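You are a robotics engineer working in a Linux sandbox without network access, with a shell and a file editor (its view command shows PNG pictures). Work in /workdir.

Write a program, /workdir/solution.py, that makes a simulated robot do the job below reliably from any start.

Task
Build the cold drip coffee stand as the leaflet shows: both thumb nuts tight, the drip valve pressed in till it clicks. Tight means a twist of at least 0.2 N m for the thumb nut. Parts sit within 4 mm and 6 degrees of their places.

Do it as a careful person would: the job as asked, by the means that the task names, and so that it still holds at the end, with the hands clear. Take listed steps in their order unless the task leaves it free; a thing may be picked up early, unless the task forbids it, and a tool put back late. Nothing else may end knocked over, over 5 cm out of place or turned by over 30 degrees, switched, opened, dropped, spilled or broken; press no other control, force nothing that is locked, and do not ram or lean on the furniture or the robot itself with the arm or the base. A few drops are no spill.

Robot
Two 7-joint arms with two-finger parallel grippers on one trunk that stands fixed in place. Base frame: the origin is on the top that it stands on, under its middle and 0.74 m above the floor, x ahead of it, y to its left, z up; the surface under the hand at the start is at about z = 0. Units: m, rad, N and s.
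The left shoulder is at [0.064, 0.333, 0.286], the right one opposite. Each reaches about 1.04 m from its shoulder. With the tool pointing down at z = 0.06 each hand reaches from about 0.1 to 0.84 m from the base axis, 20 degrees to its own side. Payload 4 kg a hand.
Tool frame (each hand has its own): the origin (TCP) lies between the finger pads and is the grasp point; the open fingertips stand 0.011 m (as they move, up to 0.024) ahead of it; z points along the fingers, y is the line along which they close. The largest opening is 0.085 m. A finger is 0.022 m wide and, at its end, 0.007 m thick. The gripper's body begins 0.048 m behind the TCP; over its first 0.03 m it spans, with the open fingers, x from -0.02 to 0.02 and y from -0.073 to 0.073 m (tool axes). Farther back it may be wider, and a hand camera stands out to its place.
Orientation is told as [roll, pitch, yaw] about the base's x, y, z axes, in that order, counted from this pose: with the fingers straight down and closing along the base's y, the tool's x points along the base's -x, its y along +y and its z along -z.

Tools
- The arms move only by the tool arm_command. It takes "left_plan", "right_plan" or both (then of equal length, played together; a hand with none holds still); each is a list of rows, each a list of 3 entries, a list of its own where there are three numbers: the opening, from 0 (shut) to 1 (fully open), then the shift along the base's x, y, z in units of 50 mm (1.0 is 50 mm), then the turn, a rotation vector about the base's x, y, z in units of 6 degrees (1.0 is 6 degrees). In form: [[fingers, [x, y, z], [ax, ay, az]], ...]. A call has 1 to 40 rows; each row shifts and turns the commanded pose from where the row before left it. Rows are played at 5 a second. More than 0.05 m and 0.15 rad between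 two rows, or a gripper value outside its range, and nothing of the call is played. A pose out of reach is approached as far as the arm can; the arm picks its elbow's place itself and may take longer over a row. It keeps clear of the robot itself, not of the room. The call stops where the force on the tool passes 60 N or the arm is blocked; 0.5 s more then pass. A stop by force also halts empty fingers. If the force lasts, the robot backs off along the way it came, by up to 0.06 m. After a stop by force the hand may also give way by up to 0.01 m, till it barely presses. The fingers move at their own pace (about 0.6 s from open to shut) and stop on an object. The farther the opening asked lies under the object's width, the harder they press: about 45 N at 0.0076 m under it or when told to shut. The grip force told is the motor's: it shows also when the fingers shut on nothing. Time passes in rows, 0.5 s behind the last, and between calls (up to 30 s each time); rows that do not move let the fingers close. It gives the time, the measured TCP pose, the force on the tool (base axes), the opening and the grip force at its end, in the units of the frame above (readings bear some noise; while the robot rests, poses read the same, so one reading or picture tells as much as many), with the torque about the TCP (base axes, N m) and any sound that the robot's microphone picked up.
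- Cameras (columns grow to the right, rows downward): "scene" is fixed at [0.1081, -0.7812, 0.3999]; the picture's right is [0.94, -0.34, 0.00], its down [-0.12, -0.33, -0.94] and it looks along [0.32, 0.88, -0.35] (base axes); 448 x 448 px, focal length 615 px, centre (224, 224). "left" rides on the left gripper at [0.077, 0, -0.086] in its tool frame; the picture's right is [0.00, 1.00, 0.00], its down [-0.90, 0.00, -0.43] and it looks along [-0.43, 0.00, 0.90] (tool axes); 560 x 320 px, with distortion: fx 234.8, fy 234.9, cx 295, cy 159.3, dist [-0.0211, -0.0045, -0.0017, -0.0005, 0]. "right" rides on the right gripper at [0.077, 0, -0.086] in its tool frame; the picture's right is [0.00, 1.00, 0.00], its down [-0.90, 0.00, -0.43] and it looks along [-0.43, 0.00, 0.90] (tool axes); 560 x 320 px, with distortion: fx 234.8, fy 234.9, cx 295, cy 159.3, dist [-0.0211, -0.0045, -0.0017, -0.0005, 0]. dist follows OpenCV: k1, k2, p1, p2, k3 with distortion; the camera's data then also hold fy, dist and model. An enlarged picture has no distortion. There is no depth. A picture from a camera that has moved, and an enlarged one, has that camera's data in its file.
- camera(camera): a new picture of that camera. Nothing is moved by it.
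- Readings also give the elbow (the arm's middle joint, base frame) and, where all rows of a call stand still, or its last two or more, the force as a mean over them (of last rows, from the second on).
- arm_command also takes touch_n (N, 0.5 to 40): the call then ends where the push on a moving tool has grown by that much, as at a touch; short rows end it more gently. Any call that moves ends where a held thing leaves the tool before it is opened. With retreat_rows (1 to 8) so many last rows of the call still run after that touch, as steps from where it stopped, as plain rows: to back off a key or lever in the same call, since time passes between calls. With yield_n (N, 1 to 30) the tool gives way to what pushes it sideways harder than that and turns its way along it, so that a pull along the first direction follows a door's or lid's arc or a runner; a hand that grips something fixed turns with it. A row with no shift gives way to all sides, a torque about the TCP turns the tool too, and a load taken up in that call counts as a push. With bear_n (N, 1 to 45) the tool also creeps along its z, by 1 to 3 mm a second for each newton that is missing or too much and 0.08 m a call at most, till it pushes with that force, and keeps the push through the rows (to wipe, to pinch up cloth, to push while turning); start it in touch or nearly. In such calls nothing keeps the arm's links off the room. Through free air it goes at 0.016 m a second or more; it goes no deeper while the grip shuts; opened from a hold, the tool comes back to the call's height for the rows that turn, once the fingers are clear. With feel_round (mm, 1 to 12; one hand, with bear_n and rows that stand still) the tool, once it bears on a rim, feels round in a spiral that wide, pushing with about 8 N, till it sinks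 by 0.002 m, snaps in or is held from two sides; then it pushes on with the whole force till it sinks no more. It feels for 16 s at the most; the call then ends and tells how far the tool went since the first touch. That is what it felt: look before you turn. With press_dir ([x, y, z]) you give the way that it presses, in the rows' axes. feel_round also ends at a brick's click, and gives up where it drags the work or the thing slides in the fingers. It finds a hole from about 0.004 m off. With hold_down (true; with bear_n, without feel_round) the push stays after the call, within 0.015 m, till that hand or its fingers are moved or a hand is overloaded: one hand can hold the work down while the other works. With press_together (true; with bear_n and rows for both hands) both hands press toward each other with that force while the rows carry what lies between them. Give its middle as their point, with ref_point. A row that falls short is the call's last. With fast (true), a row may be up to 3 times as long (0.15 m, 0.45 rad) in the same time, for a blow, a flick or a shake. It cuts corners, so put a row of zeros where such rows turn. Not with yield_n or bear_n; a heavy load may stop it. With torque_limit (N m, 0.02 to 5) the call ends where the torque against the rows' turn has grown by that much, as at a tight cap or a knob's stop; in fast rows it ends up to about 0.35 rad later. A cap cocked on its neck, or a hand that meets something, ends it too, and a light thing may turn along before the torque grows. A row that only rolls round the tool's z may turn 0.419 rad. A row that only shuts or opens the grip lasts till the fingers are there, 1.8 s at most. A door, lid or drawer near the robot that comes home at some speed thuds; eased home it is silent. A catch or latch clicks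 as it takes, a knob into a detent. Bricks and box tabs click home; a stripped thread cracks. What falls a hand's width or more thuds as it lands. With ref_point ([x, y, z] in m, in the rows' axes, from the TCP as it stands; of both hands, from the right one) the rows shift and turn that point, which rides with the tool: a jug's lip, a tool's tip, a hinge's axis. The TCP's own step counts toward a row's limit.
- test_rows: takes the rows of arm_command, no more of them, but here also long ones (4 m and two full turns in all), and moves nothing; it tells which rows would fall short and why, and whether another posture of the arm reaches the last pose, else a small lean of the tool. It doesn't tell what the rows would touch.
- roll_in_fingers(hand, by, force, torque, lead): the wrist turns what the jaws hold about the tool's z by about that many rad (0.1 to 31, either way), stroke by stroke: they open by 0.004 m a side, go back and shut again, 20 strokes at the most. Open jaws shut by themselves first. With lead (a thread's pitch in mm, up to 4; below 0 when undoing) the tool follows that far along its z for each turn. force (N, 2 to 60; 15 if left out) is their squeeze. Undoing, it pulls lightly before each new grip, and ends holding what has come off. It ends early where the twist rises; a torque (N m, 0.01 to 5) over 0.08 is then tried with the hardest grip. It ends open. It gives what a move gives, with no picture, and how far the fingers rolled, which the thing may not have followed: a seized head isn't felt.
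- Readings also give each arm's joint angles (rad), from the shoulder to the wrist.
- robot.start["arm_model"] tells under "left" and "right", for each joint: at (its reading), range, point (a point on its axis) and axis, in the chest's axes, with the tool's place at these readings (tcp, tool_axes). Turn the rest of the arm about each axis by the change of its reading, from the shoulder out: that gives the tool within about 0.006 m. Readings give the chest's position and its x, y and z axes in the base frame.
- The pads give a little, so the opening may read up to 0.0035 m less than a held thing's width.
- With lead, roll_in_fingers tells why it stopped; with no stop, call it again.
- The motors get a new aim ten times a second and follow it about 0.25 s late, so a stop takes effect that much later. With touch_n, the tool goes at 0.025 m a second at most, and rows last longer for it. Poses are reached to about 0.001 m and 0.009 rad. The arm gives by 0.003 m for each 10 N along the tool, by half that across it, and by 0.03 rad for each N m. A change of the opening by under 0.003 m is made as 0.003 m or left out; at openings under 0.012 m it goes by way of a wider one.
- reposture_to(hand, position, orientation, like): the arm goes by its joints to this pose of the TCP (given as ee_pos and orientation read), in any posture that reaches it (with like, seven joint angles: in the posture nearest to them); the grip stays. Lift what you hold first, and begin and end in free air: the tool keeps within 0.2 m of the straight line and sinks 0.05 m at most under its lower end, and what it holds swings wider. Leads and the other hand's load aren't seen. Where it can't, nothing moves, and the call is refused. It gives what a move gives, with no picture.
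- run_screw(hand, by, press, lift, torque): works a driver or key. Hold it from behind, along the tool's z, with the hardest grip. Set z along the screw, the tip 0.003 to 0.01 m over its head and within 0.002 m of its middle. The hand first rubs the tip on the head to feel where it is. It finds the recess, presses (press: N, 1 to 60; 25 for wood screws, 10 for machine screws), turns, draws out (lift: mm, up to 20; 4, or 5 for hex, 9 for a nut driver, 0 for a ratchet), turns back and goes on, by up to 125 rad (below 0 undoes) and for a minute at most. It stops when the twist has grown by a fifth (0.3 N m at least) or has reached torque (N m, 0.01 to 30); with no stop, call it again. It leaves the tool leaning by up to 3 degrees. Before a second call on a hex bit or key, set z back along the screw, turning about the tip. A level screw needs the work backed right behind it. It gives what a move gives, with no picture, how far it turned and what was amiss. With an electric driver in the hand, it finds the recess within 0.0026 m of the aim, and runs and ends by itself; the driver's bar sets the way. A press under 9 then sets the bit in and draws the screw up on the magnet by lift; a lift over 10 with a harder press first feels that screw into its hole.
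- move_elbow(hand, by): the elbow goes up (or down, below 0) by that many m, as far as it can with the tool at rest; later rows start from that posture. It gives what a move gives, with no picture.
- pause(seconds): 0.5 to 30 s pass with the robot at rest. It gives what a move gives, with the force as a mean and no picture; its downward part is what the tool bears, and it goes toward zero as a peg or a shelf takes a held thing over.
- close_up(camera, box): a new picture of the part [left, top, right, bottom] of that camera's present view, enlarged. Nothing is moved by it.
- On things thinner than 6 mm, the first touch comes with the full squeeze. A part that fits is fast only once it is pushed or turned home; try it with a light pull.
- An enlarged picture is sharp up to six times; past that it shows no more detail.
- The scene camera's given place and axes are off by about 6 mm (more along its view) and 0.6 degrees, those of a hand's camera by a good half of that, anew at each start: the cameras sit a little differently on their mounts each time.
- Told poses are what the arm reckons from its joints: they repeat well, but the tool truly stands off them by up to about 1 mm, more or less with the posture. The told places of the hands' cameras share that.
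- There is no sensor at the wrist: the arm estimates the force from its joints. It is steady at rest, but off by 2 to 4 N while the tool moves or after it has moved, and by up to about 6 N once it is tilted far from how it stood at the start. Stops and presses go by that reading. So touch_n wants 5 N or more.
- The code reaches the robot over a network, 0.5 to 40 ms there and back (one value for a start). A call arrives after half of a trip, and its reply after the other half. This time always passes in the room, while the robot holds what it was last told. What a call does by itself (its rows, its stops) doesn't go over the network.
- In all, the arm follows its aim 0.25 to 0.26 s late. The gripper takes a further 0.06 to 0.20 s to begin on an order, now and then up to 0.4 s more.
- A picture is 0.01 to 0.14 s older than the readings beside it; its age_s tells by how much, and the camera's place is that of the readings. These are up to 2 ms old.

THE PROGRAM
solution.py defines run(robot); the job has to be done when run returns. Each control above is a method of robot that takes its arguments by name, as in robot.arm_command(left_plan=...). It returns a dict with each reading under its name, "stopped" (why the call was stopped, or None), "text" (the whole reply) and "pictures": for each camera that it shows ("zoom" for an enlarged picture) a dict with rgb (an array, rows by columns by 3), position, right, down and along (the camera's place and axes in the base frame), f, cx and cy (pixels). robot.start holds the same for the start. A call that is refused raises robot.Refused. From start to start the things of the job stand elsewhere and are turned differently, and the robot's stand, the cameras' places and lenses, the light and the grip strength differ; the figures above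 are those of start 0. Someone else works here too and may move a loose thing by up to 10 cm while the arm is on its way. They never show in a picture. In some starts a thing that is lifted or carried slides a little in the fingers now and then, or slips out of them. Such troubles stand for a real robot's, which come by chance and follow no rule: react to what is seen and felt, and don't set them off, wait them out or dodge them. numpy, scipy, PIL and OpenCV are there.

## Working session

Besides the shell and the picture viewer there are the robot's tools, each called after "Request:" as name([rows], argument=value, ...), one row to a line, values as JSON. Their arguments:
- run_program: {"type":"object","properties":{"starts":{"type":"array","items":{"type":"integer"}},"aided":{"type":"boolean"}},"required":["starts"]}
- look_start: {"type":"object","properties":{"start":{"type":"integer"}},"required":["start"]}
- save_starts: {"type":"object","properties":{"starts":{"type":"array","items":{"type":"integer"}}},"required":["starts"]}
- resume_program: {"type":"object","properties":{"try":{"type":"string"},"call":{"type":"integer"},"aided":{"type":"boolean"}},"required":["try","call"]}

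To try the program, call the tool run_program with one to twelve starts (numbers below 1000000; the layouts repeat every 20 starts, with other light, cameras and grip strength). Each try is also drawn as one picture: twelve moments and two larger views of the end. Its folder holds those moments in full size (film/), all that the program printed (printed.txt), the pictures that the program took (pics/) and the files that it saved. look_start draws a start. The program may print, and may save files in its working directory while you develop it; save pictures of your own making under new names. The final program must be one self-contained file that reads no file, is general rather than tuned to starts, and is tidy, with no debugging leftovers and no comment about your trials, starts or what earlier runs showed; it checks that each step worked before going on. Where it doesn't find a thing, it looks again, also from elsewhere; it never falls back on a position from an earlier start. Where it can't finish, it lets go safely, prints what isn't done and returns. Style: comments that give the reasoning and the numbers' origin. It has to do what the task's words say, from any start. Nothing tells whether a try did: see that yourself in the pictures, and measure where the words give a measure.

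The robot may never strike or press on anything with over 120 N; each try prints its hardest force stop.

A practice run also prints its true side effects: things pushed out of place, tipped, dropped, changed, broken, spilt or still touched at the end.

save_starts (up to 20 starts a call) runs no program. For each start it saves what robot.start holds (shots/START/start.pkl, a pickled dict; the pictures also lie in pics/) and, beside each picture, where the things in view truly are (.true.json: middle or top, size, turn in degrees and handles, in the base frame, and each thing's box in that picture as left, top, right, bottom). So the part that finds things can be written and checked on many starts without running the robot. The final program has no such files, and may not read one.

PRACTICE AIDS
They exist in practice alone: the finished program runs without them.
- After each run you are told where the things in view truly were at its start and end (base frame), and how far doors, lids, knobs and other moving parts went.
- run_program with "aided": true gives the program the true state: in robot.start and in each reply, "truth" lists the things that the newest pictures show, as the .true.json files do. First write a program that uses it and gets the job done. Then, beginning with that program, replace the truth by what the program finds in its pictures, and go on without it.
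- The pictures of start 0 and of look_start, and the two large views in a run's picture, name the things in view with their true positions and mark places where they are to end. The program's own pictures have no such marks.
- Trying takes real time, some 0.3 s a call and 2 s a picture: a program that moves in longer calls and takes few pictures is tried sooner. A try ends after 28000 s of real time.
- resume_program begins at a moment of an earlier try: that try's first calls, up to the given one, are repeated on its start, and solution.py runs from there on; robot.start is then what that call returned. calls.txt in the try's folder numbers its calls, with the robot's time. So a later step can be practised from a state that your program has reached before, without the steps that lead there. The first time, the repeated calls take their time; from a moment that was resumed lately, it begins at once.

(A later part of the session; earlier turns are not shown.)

```bash
cd /workdir && cat src/h_job.py src/dev.py src/dev_drop.py
```

```text
# ----------------------------------------------------------------------------
# Picking up and setting down
# ----------------------------------------------------------------------------

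TOUCH = 7.0         # N: well over the 2 to 4 N by which the force reading wanders
CREEP = 0.0075      # m/s: a stop comes 0.25 s late, that is 2 mm or 6 N at this speed
# The hand is not quite where it is told, nor quite so turned.
ARM_ERROR = np.diag([0.8 * MM, 0.8 * MM, 0.4 * MM, 0.1 * DEG, 0.1 * DEG, 0.3 * DEG])


def level(moved, pivot):
    """What of a motion lies in the table's plane."""
    return motion(np.r_[(apply(moved, pivot) - pivot)[:2], 0, 0, 0, yaw_of(moved)], pivot)


class Handler(Planner):
    move = None         # the move that is under way

    def locate(self, arm, things, usual, utmost, view=None, pivot=None):
        """How the things stand off their believed pose in a close picture."""
        view = view or arm.camera.look(np.vstack([t.skin() for t in things]), 12 * MM)
        pivot = things[0].middle() if pivot is None else pivot
        found = track([view], things, self.screens(*things), usual, utmost, pivot)
        note("locate", things[0].kind.name, found, view, things, self.screens(*things), arm, pivot)
        return found

    @staticmethod
    def lower(arm, by, speed=0.025):
        """Goes straight down; tells whether something was touched on the way."""
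        before = arm.aim
        reply = arm.line(shifted(arm.aim, -UP * by), speed=speed, touch_n=TOUCH, still=1)
        if reply["stopped"]:
            arm.aim = shifted(before, UP * (arm.pose[2, 3] - before[2, 3]))
        note("lower", by / MM, bool(reply["stopped"]), (arm.pose[:3, 3] - before[:3, 3]) / MM, arm.force)
        return bool(reply["stopped"])

    def descend(self, arm, height, speed=0.025):
        """Lowers the tool to this height, or until it bears. Tells if it does.

        The force is only estimated, so a touch counts when a second try gets no further.
        """
        for _ in range(4):
            before = arm.pose[2, 3]
            if not self.lower(arm, before - height, speed):
                return False
            if before - arm.pose[2, 3] < 1.2 * MM:
                break
            speed = CREEP
        return True

    def sink(self, arm, height, speed=0.025):
        """As descend, for the held part's underside."""
        return self.descend(arm, height + arm.pose[2, 3] - arm.load.pose[2, 3], speed)

    @staticmethod
    def lift(arm, height):
        reply = arm.line(shifted(arm.aim, UP * max(0, height - arm.aim[2, 3])), speed=0.1, still=1)
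        if reply["stopped"]:
            raise Trouble(f"the {arm.name} arm was stopped as it rose: {reply['stopped']}")

    def in_hand(self, arm, view=None):
        """Corrects the held part's pose by a close picture.

        It may have slid down, as far as the pads reach on it, and swung between them. One picture
        hardly tells how far off a thing is, so each fit starts from the hold as it was taken,
        and only a clear change counts as a new hold.
        """
        part, none, y = arm.load, np.zeros(3), arm.pose[:3, 1]
        part.pose = arm.pose @ inverse(arm.hold.grip)
        overlap = part.skin()[:, 2].max() - apply(arm.pose, Outline(arm.width).fingers)[:, 2].min()
        ways = np.array([np.r_[UP * MM, none], np.r_[np.cross(y, UP) * MM, none], np.r_[y * MM, none], np.r_[none, y * DEG]])
        slide = np.clip(overlap / MM, 5, 28)
        for utmost in ((slide, 0.6, 0.4, 8), (slide, 9, 0.4, 15)):
            found = self.locate(arm, [part], ways * np.c_[[0.6, 0.5, 0.4, 0.25]], ways * np.c_[list(utmost)],
                                view, apply(arm.pose, (0, 0, 0.012)))
            if found.bears_out(part):
                change = np.linalg.norm(apply(found.moved, part.skin()) - part.skin(), axis=1).max()
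                part.pose = found.moved @ part.pose
                if change > 2.5 * MM:
                    note("SLID", part.kind.name, change / MM)
                    arm.hold = dataclasses.replace(arm.hold, grip=inverse(part.pose) @ arm.pose)
                return
            view = None
        arm.lose_load()

    def sight(self, arm, part, usual, utmost):
        """Corrects a resting part's pose, and tells by how much. More than 5 mm calls for a new plan."""
        found = self.locate(arm, [part], part.ways(usual), part.ways(utmost))
        if not found.bears_out(part) or np.linalg.norm(apply(found.moved, part.middle()) - part.middle()) > 5 * MM:
            raise Trouble(f"the {part.kind.name} is not where it was")
        part.pose = found.moved @ part.pose
        return found.moved

    def reach(self, move):
        """Brings the hand, by sight, to its hold on the part."""
        arm, part, stance = move.arm, move.part, move.pick
        self.move = move
        self.park(arm.other)
        self.travel(arm, stance.above, move.hold.opening)
        arm.settle(self.sight(arm, part, 1.5 * MM, 10 * MM) @ stance.above)
        if self.descend(arm, stance.pose[2, 3]):
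            if arm.pose[2, 3] > stance.pose[2, 3] + 2.5 * MM:
                raise Trouble(f"the fingers met something on their way to the {part.kind.name}")
            self.lift(arm, arm.aim[2, 3] + 2 * MM)      # off what the part rests on
        self.sight(arm, part, 0.7 * MM, 5 * MM)

    def pick(self, move):
        arm, hold, part = move.arm, move.hold, move.part
        self.reach(move)
        arm.grip(0.0)
        note("grip", arm.width / MM, arm.force)
        if abs(arm.width - hold.width) > 4 * MM:
            arm.grip(hold.opening)
            raise Trouble(f"the fingers did not shut on the {part.kind.name}")
        # The pads have drawn it to their middle, and square to them.
        y, (_, across, axis) = arm.pose[:3, 1], part.pose[:3, :3].T
        normal = unit(y - (y @ axis) * axis if part.kind.round else across * (y @ across))
        part.pose = motion(np.r_[0, 0, 0, np.cross(normal, y)], arm.pose[:3, 3]) @ part.pose
        part.pose = shifted(part.pose, y * (y @ (arm.pose[:3, 3] - part.pose[:3, 3])))
        arm.load, arm.hold = part, dataclasses.replace(hold, grip=inverse(part.pose) @ arm.pose)
        self.lift(arm, move.pick.above[2, 3])
        self.in_hand(arm)

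    def carry(self, move):
        """Takes the part to above its goal; the hand gives way by as much as the part has slid."""
        arm, self.move = move.arm, move
        self.park(arm.other)
        hangs = apply(inverse(arm.hold.grip) - inverse(move.hold.grip), arm.load.kind.skin) @ move.put.above[2, :3]
        self.travel(arm, shifted(move.put.above, -UP * min(0, hangs.min())))

    @staticmethod
    def bringing(arm, goal, height):
        """The tool's pose at which the held part is over the goal, as it is to rest there, but this high."""
        part = arm.load
        spin = yaw_of(inverse(goal) @ part.pose)
        if not part.kind.round:
            spin = np.pi * np.round(spin / np.pi)
        return shifted(goal, UP * (height - goal[2, 3])) @ frame(rot=rot_z(spin)) @ inverse(part.pose) @ arm.pose

    def let_go(self, move, goal):
        """Takes the push off, opens the hand and rises from the part."""
        arm = move.arm
        arm.load, move.part.pose = None, goal
        arm.line(shifted(arm.aim, UP * (arm.pose[2, 3] - arm.aim[2, 3])))
        arm.grip(move.hold.release)
        self.lift(arm, move.put.above[2, 3])

    def set_down(self, move):
        arm, part, goal = move.arm, move.part, move.goal
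        self.carry(move)
        self.in_hand(arm)
        arm.settle(self.bringing(arm, goal, part.pose[2, 3]))
        if not self.sink(arm, goal[2, 3] + 4 * MM):
            self.sink(arm, goal[2, 3] - 5 * MM, CREEP)
        self.in_hand(arm)
        if part.pose[2, 3] > goal[2, 3] + 5 * MM:
            raise Trouble(f"the {part.kind.name} does not come to rest on the table")
        self.let_go(move, goal)

    def withdraw(self):
        """After a trouble: takes the hand straight up, out of what it is at."""
        if not self.move:
            return
        arm, hold = self.move.arm, self.move.hold
        stance = min(self.move.pick, self.move.put, key=lambda s: np.linalg.norm((s.pose - arm.pose)[:2, 3]))
        if not arm.load and arm.opening == 0 and hold.width:
            arm.grip(0.0)
            if arm.width > hold.width / 2:
                stance = self.shed(self.move)
            arm.grip(hold.opening if stance is self.move.pick else hold.release)
        self.lift(arm, stance.above[2, 3])
        self.move = None

    def shed(self, move):
        """Sets down a part that has slipped and still hangs in the fingers, who knows how."""
        arm, part, stance = move.arm, move.part, move.pick
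        if np.linalg.norm((stance.pose - arm.pose)[:2, 3]) > 0.02:
            arm.load, arm.hold = part, dataclasses.replace(move.hold, width=arm.width, final=False)
            part.pose = arm.pose @ inverse(arm.hold.grip)
            aside = self.plan_aside(part)
            if not aside:
                raise Trouble(f"there is no room to set the {part.kind.name} down")
            # It hangs lower than it was held, by half its height at the most.
            part.pose = shifted(part.pose, -UP * part.kind.height / 2)
            self.lift(arm, arm.aim[2, 3] + part.kind.height / 2)
            self.travel(arm, shifted(aside.put.above, UP * part.kind.height / 2))
            arm.load, part.pose, stance = None, NOWHERE, aside.put
        self.descend(arm, stance.pose[2, 3])
        return stance


# ----------------------------------------------------------------------------
# Building the stand
# ----------------------------------------------------------------------------

ATTEMPTS = 8
PITCH = 1.25        # mm: the rods are M8
FIRM = 42.0         # N: more than any push fit needs, and under the 60 N at which the arm stops
# Where a part is tried, in mm from where the pictures have its place: ahead of the camera, which
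# they tell least well, and aside. It has 1 to 2 mm of play.
TRIES = [(0, 0), (0, 0), (1.5, 0), (-1.5, 0), (0, 1.2), (0, -1.2), (3, 0), (-3, 0)]


class Builder(Handler):
    doubt = False       # whether the stand has just been sought, for not showing from the hand's place

    def step_aside(self, arm, points):
        """Moves a little, if need be, so that the held part does not hide these points from the camera."""
        outline = Outline(arm.width, apply(inverse(arm.pose), arm.load.skin()))
        side = arm.pose[:3, 1]
        ahead = np.cross(side, UP)
        points = np.vstack([points + UP * 2 * MM, points + 5 * MM * ahead])
        options = []
        for x, y, z in itertools.product((0, 0.03, 0.06), (0, 0.055, -0.055), (0, 0.03)):
            shift = x * ahead + y * side + z * UP
            T = shifted(arm.aim, shift)
            if arm.slack(T) > 0.03 and arm.gap(T, outline, self.solids(arm.load)) > 12 * MM:
                hiding = Thing(arm.load.kind, shifted(arm.load.pose, shift)).solids()
                shown = arm.camera.foresee(T).shows(points, hiding).mean()
                options.append((shown - 2 * np.linalg.norm(shift), tuple(shift)))
        shift = np.array(max(options, default=(0, (0, 0, 0)))[1])
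        if shift.any():
            arm.line(shifted(arm.aim, shift), still=1)

    def find_stand(self, arm, step):
        """Checks that the stand is where it was, and corrects its pose by what shows of it."""
        tips = apply(self.base.pose, [(x * MM, 0, z * MM) for x in RODS for z in (LOWER, ROD_TOP)])
        points = np.vstack([tips, apply(self.goal(step), step.rims)])
        view, middle = arm.camera.look(points, 15 * MM), points.mean(0)
        found = self.locate(arm, self.stand(), ARM_ERROR, on_table(3 * MM, 1 * DEG), view, middle)
        self.doubt = not (found.bears_out(self.base) or self.doubt)
        if self.doubt:
            self.deck = self.top() + 12 * MM
            raise Trouble("the stand does not show where it was")
        if found.bears_out(self.base):
            self.move_stand(level(found.moved, middle))

    def find_mouth(self, arm, step, with_load=False):
        """Looks closely at where the part is to go in, and corrects that by it."""
        rims, host = apply(self.goal(step), step.rims), self.host(step)
        points = [rims + UP * 5 * MM, rims - UP * 22 * MM] + [arm.load.skin()] * with_load
        view, middle = arm.camera.look(np.vstack(points), 12 * MM), rims.mean(0)
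        if with_load:
            self.in_hand(arm, view)
        found = self.locate(arm, [host], ARM_ERROR, on_table(3 * MM), view, middle)
        if found.bears_out(host) and found.points >= 25:
            for thing in self.stand() if host is self.base else [host]:
                thing.pose = level(found.moved, middle) @ thing.pose

    def insert(self, arm, step):
        """Brings the held part down through the mouth. Where it bears too early, it is raised and tried again."""
        part, side = arm.load, arm.pose[:3, 1]
        # It may have slid by a few mm that do not show. On the mouth's rim it would be much higher.
        slack = min(0.6 * (step.mouth - step.bears), 6 * MM)
        for ahead, aside in TRIES:
            self.find_mouth(arm, step, with_load=True)
            goal = shifted(self.goal(step), (ahead * np.cross(UP, side) + aside * side) * MM)
            arm.settle(self.bringing(arm, goal, step.mouth + 4 * MM))
            note("shot", arm.camera.look(apply(self.goal(step), step.rims), 20 * MM), arm, self)
            inside = step.mouth - 6 * MM
            deep = inside > step.bears + 10 * MM
            if not (deep and (self.sink(arm, inside, CREEP) or self.sink(arm, step.bears + 4 * MM))):
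                self.sink(arm, step.bears - 6 * MM, CREEP)
            if abs(part.pose[2, 3] - step.bears) > 2 * MM:
                self.in_hand(arm)
            note("seat", (part.pose[2, 3] - step.bears) / MM, (part.pose[:2, 3] - goal[:2, 3]) / MM)
            if -3 * MM < part.pose[2, 3] - step.bears < slack:
                return
            note("RETRY", part.kind.name, (part.pose[2, 3] - step.bears) / MM)
            self.lift(arm, arm.pose[2, 3] + step.mouth + 15 * MM - part.pose[2, 3])
        arm.hold = dataclasses.replace(arm.hold, final=False)       # it is to be set down and taken anew
        raise Trouble(f"the {part.kind.name} does not go into its place")

    def put(self, move, step):
        arm, part = move.arm, move.part
        self.carry(move)
        self.in_hand(arm)
        self.find_stand(arm, step)
        height = max(part.pose[2, 3], self.top() + 0.02)
        self.lift(arm, arm.pose[2, 3] + height - part.pose[2, 3])
        if step.kind is not JUG:        # the recess is too far down to be seen better from aside
            self.step_aside(arm, apply(self.goal(step), step.rims))
            self.find_mouth(arm, step)
        arm.settle(self.bringing(arm, self.goal(step), height))
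        if height > step.mouth + 40 * MM and self.sink(arm, step.mouth + 20 * MM):
< truncated lines 288-292 >
... to rest in its place.
            if (arm.pose @ inverse(arm.hold.grip))[2, 3] > step.mouth - 2 * MM:
                raise
            note("SLIPPED IN", part.kind.name)
        self.let_go(move, self.goal(step))

    def inspect(self, step, part):
        """Looks from two sides, with the hand empty, whether the part is in its place."""
        before, part.pose = part.pose, self.goal(step)
        views, stand = self.look_round(part, *self.stand()), self.stand()
        found = track(views, stand, self.screens(*stand), ARM_ERROR, on_table(8 * MM, 3 * DEG), part.middle())
        note("inspect", "stand", found, views, stand, self.screens(*stand), None, part.middle())
        if found.bears_out(self.base):
            moved = level(found.moved, part.middle())
            self.move_stand(moved)
            part.pose = moved @ part.pose
            shifts = np.eye(6)[:3]
            found = track(views, [part], self.screens(part), shifts * MM, shifts * 8 * MM, part.middle())
            note("inspect", part.kind.name, found, views, [part], self.screens(part), None, part.middle())
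            if found.bears_out(part):
                part.pose = found.moved @ part.pose
                return
        part.pose = before
        raise Trouble(f"the {part.kind.name} does not show in its place")

    def place(self, step):
        """Gets a part to its place, by as many moves as that takes, and returns it."""
        for _ in range(ATTEMPTS):
            for part in self.loose:
                goal = self.goal(step)
                if (part.kind is step.kind and part not in [arm.load for arm in self.arms] and is_upright(part.pose)
                        and np.linalg.norm((part.pose - goal)[:3, 3]) < 3.5 * MM):
                    part.pose = shifted(goal, (part.pose - goal)[:3, 3] * [1, 1, 0])
                    self.loose.remove(part)
                    self.fitted.append(part)
                    return part
            move = self.next_move(step)
            note("STEP", move.part.kind.name, move.final, move.arm.name, np.round(np.arctan2(move.hold.grip[0, 2], -move.hold.grip[2, 2]) / DEG), move.merit)
            if not move.arm.load:
                self.pick(move)
            if not move.final:
                self.set_down(move)
                continue
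            try:
                self.put(move, step)
            except Slip as slip:
                print(f"Looking whether it has fallen into its place, since {slip}.")
                self.withdraw()
            self.move = None
            self.inspect(step, move.part)
        raise Trouble(f"the {step.kind.name} does not stay in its place")

    def tighten(self, step, nut):
        """Runs the nut down its rod, and tightens it."""
        move = self.plan_work(nut, HOLDS[NUT][:1])
        arm, along = move.arm, np.array([[0, 0, 1.0, 0, 0, 0]])

        def roll(by, torque):
            # The light squeeze slips at about 0.2 N m, so the nut cannot be overrun; the torque
            # is then reached slowly, with the hardest grip.
            reply = arm.read(self.robot.roll_in_fingers(hand=arm.name, by=by, force=15, torque=torque,
                                                        lead=PITCH * np.sign(by)))
            arm.aim, arm.opening = arm.pose, arm.width
            note("screw", by, torque, reply["stopped"], reply["fingers rolled"], reply["strokes"], arm.pose[:3, 3] / MM, arm.width / MM)
            return "torque" in str(reply["stopped"])

        self.reach(move)
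        for _ in range(ATTEMPTS):
            arm.grip(move.hold.release)
            arm.settle(move.hold.tool(nut.pose, yaw_of(arm.pose @ inverse(move.hold.grip)) - yaw_of(nut.pose)))
            tight = roll(min(16, 4 + 2 * np.pi * abs(nut.pose[2, 3] - step.place[2, 3]) / (PITCH * MM)), 0.3)
            found = self.locate(arm, [nut], np.vstack([on_table(0.3 * MM), along * 3 * MM]),
                                np.vstack([on_table(1 * MM), along * 7 * MM]))
            if not found.bears_out(nut):
                raise Trouble("the thumb nut does not show on its rod")
            nut.pose = found.moved @ nut.pose
            note("nut", (nut.pose[2, 3] - step.place[2, 3]) / MM)
            if tight and nut.pose[2, 3] < step.place[2, 3] + 1.5 * MM:
                # The twist is read to about 0.1 N m, hence twice the 0.2 N m that count as tight.
                roll(0.5, 0.4)
                self.withdraw()
                return
            if tight:
                note("BINDS")
                roll(-6.5, 0.4)     # it binds above the shelf: back by a turn, and anew
        raise Trouble("the thumb nut does not come tight")

    def clicked(self):
        return any(word in sound for arm in self.arms for sound in arm.sounds for word in ("snap", "click"))

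    def press(self, valve):
        """Pushes the valve down with shut fingers till it clicks. The arm gives, so that 2 mm add some 6 N."""
        if self.clicked():
            return
        move = self.plan_work(valve, PRESSES)
        arm = move.arm
        self.reach(move)
        start, rest = arm.aim, arm.force
        for depth in np.arange(4, 36, 2) * MM:
            reply = arm.line(shifted(start, -UP * depth), speed=CREEP, still=2)
            note("press", depth / MM, (arm.pose[:3, 3] - start[:3, 3]) / MM, arm.force - rest, arm.sounds)
            if self.clicked() or reply["stopped"] or np.linalg.norm(arm.force - rest) > FIRM:
                break
        self.withdraw()
        if not self.clicked():
            raise Trouble("the drip valve does not click")

    def persist(self, work, *args):
        """Does the work. After a trouble it takes the hand away, looks the table over and begins anew."""
        for attempt in range(ATTEMPTS):
            try:
                if attempt:
                    self.withdraw()
                    if self.leaflet:
                        self.review()
                return work(*args)
            except Trouble as trouble:
                note("trouble", trouble)
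                if attempt + 1 == ATTEMPTS:
                    raise
                print(f"Looking again, since {trouble}.")

    def do(self, step):
        for arm in self.arms:
            arm.sounds.clear()
        part = self.persist(self.place, step)
        if step.kind is NUT:
            self.persist(self.tighten, step, part)
        if step.kind is VALVE:
            self.persist(self.press, part)

    def leave(self):
        """Sets down what is still held, and takes both hands out of the way."""
        with contextlib.suppress(Trouble):
            self.withdraw()
        for arm in self.arms:
            with contextlib.suppress(Trouble):
                move = arm.load and self.plan_aside(arm.load)
                if move:
                    self.set_down(move)
        for arm in self.arms:
            with contextlib.suppress(Trouble):
                self.park(arm)

# ---- development only
import pickle, time, traceback, sys, os, glob
np.set_printoptions(precision=2, suppress=True, linewidth=200)
PROBE=None; LOG=[]; TL=[]; TRUTH={}; _n=[0]; CALLS=[0]
KINDS={k.name:k for k in (BASE,LEAFLET,*KIT)}
def _draw(view,things,screens,name):
    k=2
    im=cv2.resize(np.clip(view.rgb[...,::-1],0,255).astype(np.uint8),None,fx=k,fy=k,interpolation=cv2.INTER_CUBIC)
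    m=Match(view,things,screens,0.6*MM)
    for p,c in zip(view.project(m.points),m.clear):
        cv2.circle(im,tuple(np.round(((p+0.5)*k-0.5)*16).astype(int)),20,(0,int(255*min(1,c*1.5)),int(255*(1-c))),-1,cv2.LINE_AA,4)
    cv2.imwrite(name,im,[cv2.IMWRITE_JPEG_QUALITY,88])
def _ps(ss): return [(s.pose,s.half,s.radius,s.bore) for s in ss]
def _pack(v): return dict(rgb=v.rgb.astype(np.uint8),f=v.f,cx=v.centre[0],cy=v.centre[1],pose=v.pose,robot=_ps(v.robot))
_f=[]
def say(*a):
    if not _f: _f.append(open('notes.txt','w'))
    print(*a,file=_f[0],flush=True)
def both(*a): say(*a); print(*a)
def note(tag,*a):
    if tag in ('locate','inspect','recover'):
        name,f,views,things,screens=a[:5]; views=views if isinstance(views,list) else [views]
        P=things[0].pose if len(a)<7 or a[6] is None else frame(a[6]); Q=f.moved@P; d=(Q[:3,3]-P[:3,3])/MM; w=turn_between(P,Q)/DEG
        tool=None; arm=a[5] if len(a)>5 else None
        if arm:
            tool=arm.pose; h=np.arctan2(tool[1,1],tool[0,1])-np.pi/2; R=rot_z(h); d=d@R; w=w@R
        say(f'  #{_n[0]+1} {"held" if arm and arm.load is things[0] else tag} {name}{"+"*(len(things)>1)}: sup {f.support:.2f} n {f.points} shift {d} turn {w}',f'views {len(views)}'*(tag!='locate'))
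        for view in views[:2]:
            _n[0]+=1
            _draw(view,[Thing(t.kind,f.moved@t.pose) for t in things],screens,f'v{_n[0]:03d}.jpg')
            LOG.append(dict(n=_n[0],tag=tag,view=_pack(view),things=[(t.kind.name,t.pose.copy()) for t in things],screens=_ps(screens),moved=f.moved,tool=tool,truth=dict(TRUTH)))
    elif tag=='edge':
        both('edge %.3f'%a[0]); pickle.dump([_pack(v) for v in a[1]],open('edge.pkl','wb'))
    elif tag=='shot':
        _n[0]+=1; view,arm,b=a; th=b.stand()+[arm.load]*bool(arm.load)
        _draw(view,th,[],f'v{_n[0]:03d}.jpg')
        LOG.append(dict(n=_n[0],tag=tag,view=_pack(view),things=[(t.kind.name,t.pose.copy()) for t in th],tool=arm.pose,truth=dict(TRUTH)))
    elif tag=='short' and 'changed by as much' in str(a[1]): pass
    elif tag=='STATE':
        b,k=a; T=lambda t:(t.kind.name,t.pose)
        pickle.dump(dict(base=T(b.base),leaflet=T(b.leaflet),loose=[T(t) for t in b.loose],fitted=[T(t) for t in b.fitted],holders=_ps(b.holders),table=_ps([b.table]),edge=b.edge,
            arms=[(x.aim,x.opening,x.camera.error,x.camera.mount,x.camera.picture) for x in b.arms],calls=CALLS[0]),open(f'state{k}.pkl','wb'))
        say(f'== state {k} at call {CALLS[0]}')
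    else: (both if tag[:4].isupper() and tag!='STEP' else say)((f'[{CALLS[0]}] ' if tag in ('STEP','trouble') else '  ')+tag,*[f'{x:.2f}' if isinstance(x,(float,np.floating)) else x for x in a])
class Counting:
    def __init__(s,r): s.r=r; s.Refused=r.Refused; s.start=r.start
    def __getattr__(s,n):
        def f(**k):
            CALLS[0]+=1; x=getattr(s.r,n)(**k)
            for key in x:
                if 'sound' in key or 'heard' in key or 'microphone' in key: say('   SOUND',key,x[key])
            if x.get('truth'): TRUTH['last']=x['truth']; TL.append((CALLS[0],x.get('clock'),x['truth']))
            for ln in x['text'].split('\n'):
                if not ln.startswith(('left_','right_','chest ','clock','stops so far','hardest press','left joints','right joints','picture','truth')) and n!='close_up' and 'changed by as much' not in ln and ln.strip(): say('   TEXT',n,ln[:300]) if not ln.startswith(('fingers rolled','strokes')) else 0
            return x
        return f
def run(robot):
    robot=Counting(robot); first=0
    cfg=eval(open('/workdir/tmp/resume.txt').read() or 'None')
    if robot.start['clock']>0:
        folder,first=cfg
        st=pickle.load(open(f'/workdir/runs/{folder}/state{first}.pkl','rb')); CALLS[0]=st['calls']
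        robot.start=dict(robot.start); robot.start['pictures']={h:a[4] for h,a in zip(HANDS,st['arms'])}
    b=Builder(robot)
    try:
        if robot.start['clock']>0:
            T=lambda t:Thing(KINDS[t[0]],t[1])
            b.base,b.leaflet,b.loose,b.fitted=T(st['base']),T(st['leaflet']),[T(t) for t in st['loose']],[T(t) for t in st['fitted']]
            b.holders=[Solid(*s) for s in st['holders']]; b.table=Solid(*st['table'][0]); b.place_wall(st['edge']); b.deck=DECK
            for x,a in zip(b.arms,st['arms']): x.aim,x.opening,x.camera.error,x.camera.mount=a[:4]
        else:
            b.persist(b.survey)
            say('cal',[(a.camera.error[:3,3]/MM,turn_between(np.eye(4),a.camera.error)/MM) for a in b.arms],b.base.pose[:2,3]/MM,yaw_of(b.base.pose)/DEG)
        if PROBE: PROBE(b,robot)
        for k in range(first,len(STEPS)) if not PROBE else []:
            note('STATE',b,k)
            b.do(STEPS[k]); print(k,end=' ')
    except Exception as e:
        say(traceback.format_exc()); print('ENDED',repr(e))
    try: b.leave()
    except Exception as e: say(traceback.format_exc()); print('LEAVE',repr(e))
    pickle.dump(LOG,open('log.pkl','wb')); pickle.dump(TL,open('truths.pkl','wb'))

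def _truth(part):
    names={'long sleeve':'long sleeve','short sleeve':'short sleeve','shelf':'stand shelf','jug':'coffee jug','filter':'steel filter'}
    t=[x for x in TRUTH.get('last') or [] if x['name']==names.get(part.kind.name,part.kind.name)]
    return [((np.array(x['centre'])/MM).round().tolist(),x['tilt']) for x in t]
def _drops(b,robot):
    rng=np.random.default_rng(int(abs(robot.start['left_ee_pos'][0]*1e4+robot.start['right_ee_pos'][1]*1e7+robot.start['pictures']['left']['rgb'].sum())))
    kinds=[LONG,SHORT,VALVE,TANK,CUP,JUG,FILTER,CUP_LID,TANK_LID,NUT,SHELF]
    p=np.array([2,2,2,1.3,1.3,1.3,1.5,.7,.7,1.2,1]); _review=Bench.sweeps
    for n,k in enumerate(rng.choice(len(kinds),NDROPS,replace=False,p=p/p.sum())):
        part=[t for t in b.loose if t.kind is kinds[k]][0]; note('STATE',b,100+n)
        def drop():
            move=b.plan_aside(part) if part.kind is not VALVE else b.plan([part],standing(0.35,0.03,0.2),False)
            if not move: raise Trouble('no pick')
            b.pick(move); b.carry(move); arm=move.arm
            arm.line(shifted(arm.aim,UP*rng.uniform(0,0.1)*(part.kind is not VALVE)))
            a=rng.uniform(0,6.3); d=np.array([np.cos(a),np.sin(a),0])*0.02
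            arm.load=None; part.pose=NOWHERE
            arm.play([motion(np.r_[d*i,arm.aim[:3,1]*0.04*i],arm.aim[:3,3])@arm.aim for i in (1,2,3)],FULL_OPEN,still=3); b.move=None
        def back():
            if part.pose is NOWHERE: b.review()
            for _ in range(4):
                c=part.middle()/MM; t=sorted(_truth(part),key=lambda x:np.linalg.norm(c-x[0]))[:1]
                both(' ',part.kind.name,c.round().tolist(),round(lean_of(part.pose)/DEG),'true',t)
                if is_upright(part.pose): return
                if part.kind is VALVE:
                    move=b.plan([part],standing(0.35,0.03,0.235),True); b.pick(move); b.carry(move); b.in_hand(move.arm)
                    both('  held',(part.middle()/MM).round(1).tolist(),round(lean_of(part.pose)/DEG,1),_truth(part))
                    b.set_down(b.plan_aside(part)); b.look_round(part); both('  laid',(part.middle()/MM).round().tolist(),_truth(part)); return
                move=b.plan_righting(part)
                if not move: raise Trouble('no righting')
                note("STEP", move.part.kind.name, move.final, move.arm.name, np.round(np.arctan2(move.hold.grip[0, 2], -move.hold.grip[2, 2]) / DEG), move.merit)
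                b.pick(move); b.set_down(move); b.look_round(part)
        try: b.persist(drop); b.persist(back)
        except Trouble as e:
            both('FAILED',part.kind.name,e); b.leave(); b.loose.remove(part)
PROBE=_drops; NDROPS=3; ATTEMPTS=2
```

```bash
cd /workdir && sed -n 283,296p src/h_job.py; cat tmp/t_fall.py tmp/t_plan.py; cat tmp/off.py; cat build.sh
```

```text
        if step.kind is not JUG:        # the recess is too far down to be seen better from aside
            self.step_aside(arm, apply(self.goal(step), step.rims))
            self.find_mouth(arm, step)
        arm.settle(self.bringing(arm, self.goal(step), height))
        if height > step.mouth + 40 * MM and self.sink(arm, step.mouth + 20 * MM):
            raise Trouble(f"the {part.kind.name} met something on its way down")
        try:
            self.insert(arm, step)
        except Slip:
            # Once through the mouth, it can only come to rest in its place.
            if (arm.pose @ inverse(arm.hold.grip))[2, 3] > step.mouth - 2 * MM:
                raise
            note("SLIPPED IN", part.kind.name)
        self.let_go(move, self.goal(step))
exec(open('/workdir/tmp/t_plan.py').read().split("if __name__")[0])
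for seed in map(int,sys.argv[1:]):
  rng=np.random.default_rng(seed)
  for K in (LONG,SHORT,VALVE,TANK,CUP,JUG,FILTER,CUP_LID,NUT):
    for P in K.postures[0 if K is VALVE else 1:]:
        b=bench(20+seed%20); part=[t for t in b.loose if t.kind is K][0]
        while True:
            part.pose=standing(rng.uniform(0.15,0.55),rng.uniform(-0.35,0.4),0,rng.uniform(0,6.3))@P
            if gap_between(part.skin(),b.solids(part)+b.room+[a.foot() for a in b.arms])>0.012: break
        txt=f'{seed} {K.name} {lean_of(P)/DEG:.0f} at {part.middle()[:2].round(2)} gap {gap_between(part.skin(),b.solids(part),0.1)/MM:.0f}:'; t0=time.time()
        for _ in range(3):
            m=b.plan([part],shifted(b.base.pose,UP*0.235),True) if K is VALVE else b.plan_righting(part)
            if not m: txt+=' !!none'; break
            txt+=f' {m.arm.name[0]}{np.arctan2(m.hold.grip[0,2],-m.hold.grip[2,2])/DEG:.0f}({m.pick.merit:.2f},{m.put.merit:.2f})->{lean_of(m.goal)/DEG:.0f}'
            part.pose=m.goal
            if is_upright(part.pose): break
        print(txt,f'{time.time()-t0:.0f}s',flush=True)
exec(open('/workdir/tmp/off.py').read())
EDGES={5:0.705}
def world(s):
    fn=f'/workdir/tmp/world_{s}.pkl'
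    if not os.path.exists(fn):
        vs,th=calibrated(s,('wide','zoom')); found=[]
        fixed=[cylinder(52,0,335,60,330),cylinder(52,0,335,60,-330),cylinder(50,0,135)]; tab=table_top(vs)
        for kind in (BASE,LEAFLET,*KIT): found.append(detect(vs,kind,frame(UP*kind.rest),tab,found,fixed)[0])
        pickle.dump([(t.kind.name,t.pose) for t in found],open(fn,'wb'))
    return [Thing(KK[n],p) for n,p in pickle.load(open(fn,'rb'))]
def jump(arm,T):
    if arm.load: arm.load.pose=T@inverse(arm.pose)@arm.load.pose
    arm.pose=arm.aim=T; arm.angles=arm.chain.angles(T); arm.elbow=arm.chain.forward(arm.angles)[1]
def follow(arm,legs,opening=None):
    jump(arm,legs[-1][-1])
    if opening is not None: arm.width=opening
    return dict(stopped=None)
Arm.grip=lambda a,o:setattr(a,'width',o); Arm.follow=follow; Arm.straighten=lambda a:None
def bench(s):
    th=world(s); b=Builder(R0); b.base,b.leaflet,*b.loose=th
    b.holders=[x.moved(t.pose) for t in b.loose for x in HOLDERS.get(t.kind,[])]
    for a in b.arms: jump(a,a.home)
    b.deck=DECK; b.place_wall(EDGES.get(s%20,0.8))
    return b
def simulate(b,tag):
    txt=''; t0=time.time()
    for step in STEPS:
        final=False
        for _ in range(8):
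            t1=time.time()
            try:
                m=b.next_move(step); final=m.final
                txt+=f' {m.part.kind.name[:5]}{"" if final else "~"}:{m.arm.name[0]}{np.arcsin(m.hold.grip[0,2])/DEG:.0f}'+('' if m.merit>=0.6 else f'({m.pick.merit:.2f},{m.put.merit:.2f})')+(f'[{time.time()-t1:.0f}s]' if time.time()-t1>8 else '')
                a=m.arm; b.park(a.other); b.travel(a,m.pick.above,m.hold.opening); jump(a,m.pick.pose); a.load=m.part; a.hold=m.hold; a.width=m.hold.width; jump(a,m.pick.above)
                b.travel(a,m.put.above); jump(a,m.put.pose); a.load=None; a.width=m.hold.release; jump(a,m.put.above)
                m.part.pose=m.goal
            except Trouble as e:
                txt+=f' !!{step.kind.name}: {e}'; final=True
                for a in b.arms: a.load=None; jump(a,a.home)
                part=[t for t in b.loose if t.kind is step.kind][0]; part.pose=b.goal(step); b.loose.remove(part); b.fitted.append(part); break
            if final:
                b.loose.remove(m.part); b.fitted.append(m.part); break
    try: [b.park(a) for a in b.arms]
    except Trouble as e: txt+=f' !!park {e}'
    print(tag,round(time.time()-t0),txt,flush=True)
def random_bench(seed):
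    rng=np.random.default_rng(seed); W=[world(s) for s in range(20,40)]; b=bench(20)
    groups=[(BASE,),(LEAFLET,),(SHELF,),(LONG,SHORT),(VALVE,),(TANK,),(CUP,),(NUT,),(NUT,),(CUP_LID,),(TANK_LID,),(FILTER,),(JUG,)]
    while True:
        th=[]; sol=[a.foot() for a in b.arms]+POST[:2]; hol=[]
        for g in groups:
            for _ in range(60):
                ts=[t for t in W[rng.integers(20)] if t.kind in g]
                if g==(NUT,): ts=[ts[rng.integers(2)]]
                M=motion(np.r_[rng.normal(0,0.012 if g==(LEAFLET,) else 0.025,2),0,0,0,rng.uniform(-3,3) if g==(BASE,) else rng.normal(0,0.02 if g==(LEAFLET,) else 0.15)],ts[0].pose[:3,3])
                ts=[Thing(t.kind,M@t.pose) for t in ts]; hs=[x.moved(t.pose) for t in ts for x in HOLDERS.get(t.kind,[])]
                pts=np.vstack([t.skin() for t in ts]+[h.skin() for h in hs])
                if gap_between(pts,[s.filled() for s in sol])>0.02 and (g==(LEAFLET,) or pts[:,0].min()>0.02): break
            else: break
            th+=ts; hol+=hs; sol+=solids_of(ts)+hs
        else: break
    b.base,b.leaflet,*b.loose=th; b.holders=hol
    return b
if __name__=='__main__':
    for s in map(int,sys.argv[1:]): simulate(bench(s) if s<100 else random_bench(s),s)
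import os,sys
sys.path.insert(0,'/workdir')
exec(open('/workdir/dv.py').read().replace("for n in ('a_geometry','b_parts','c_vision')","for n in [os.path.basename(f)[:-3] for f in sorted(glob.glob('/workdir/src/[a-h]_*.py'))]"))
def note(*a): pass
class R0: start=_st
def load_state(run,k):
    st=pickle.load(open(glob.glob(f'/workdir/runs/{run}*/state{k}.pkl')[0],'rb')); b=Builder(R0)
    T=lambda t:Thing(KK[t[0]],t[1])
    b.base,b.leaflet,b.loose,b.fitted=T(st['base']),T(st['leaflet']),[T(t) for t in st['loose']],[T(t) for t in st['fitted']]
    b.holders=[Solid(*s) for s in st['holders']]; b.table=Solid(*st['table'][0]); b.place_wall(st.get('edge',0.8)); b.deck=DECK
    for x,a in zip(b.arms,st['arms']):
        x.aim,x.opening,x.camera.error,x.camera.mount=a[:4]; x.pose=x.aim; x.width=x.opening; x.angles=x.chain.angles(x.pose); x.elbow=x.chain.forward(x.angles)[1]
    return b
#!/bin/bash
cd /workdir; cat src/[a-h]_*.py "$@" > solution.py; python3 -m py_compile solution.py
```

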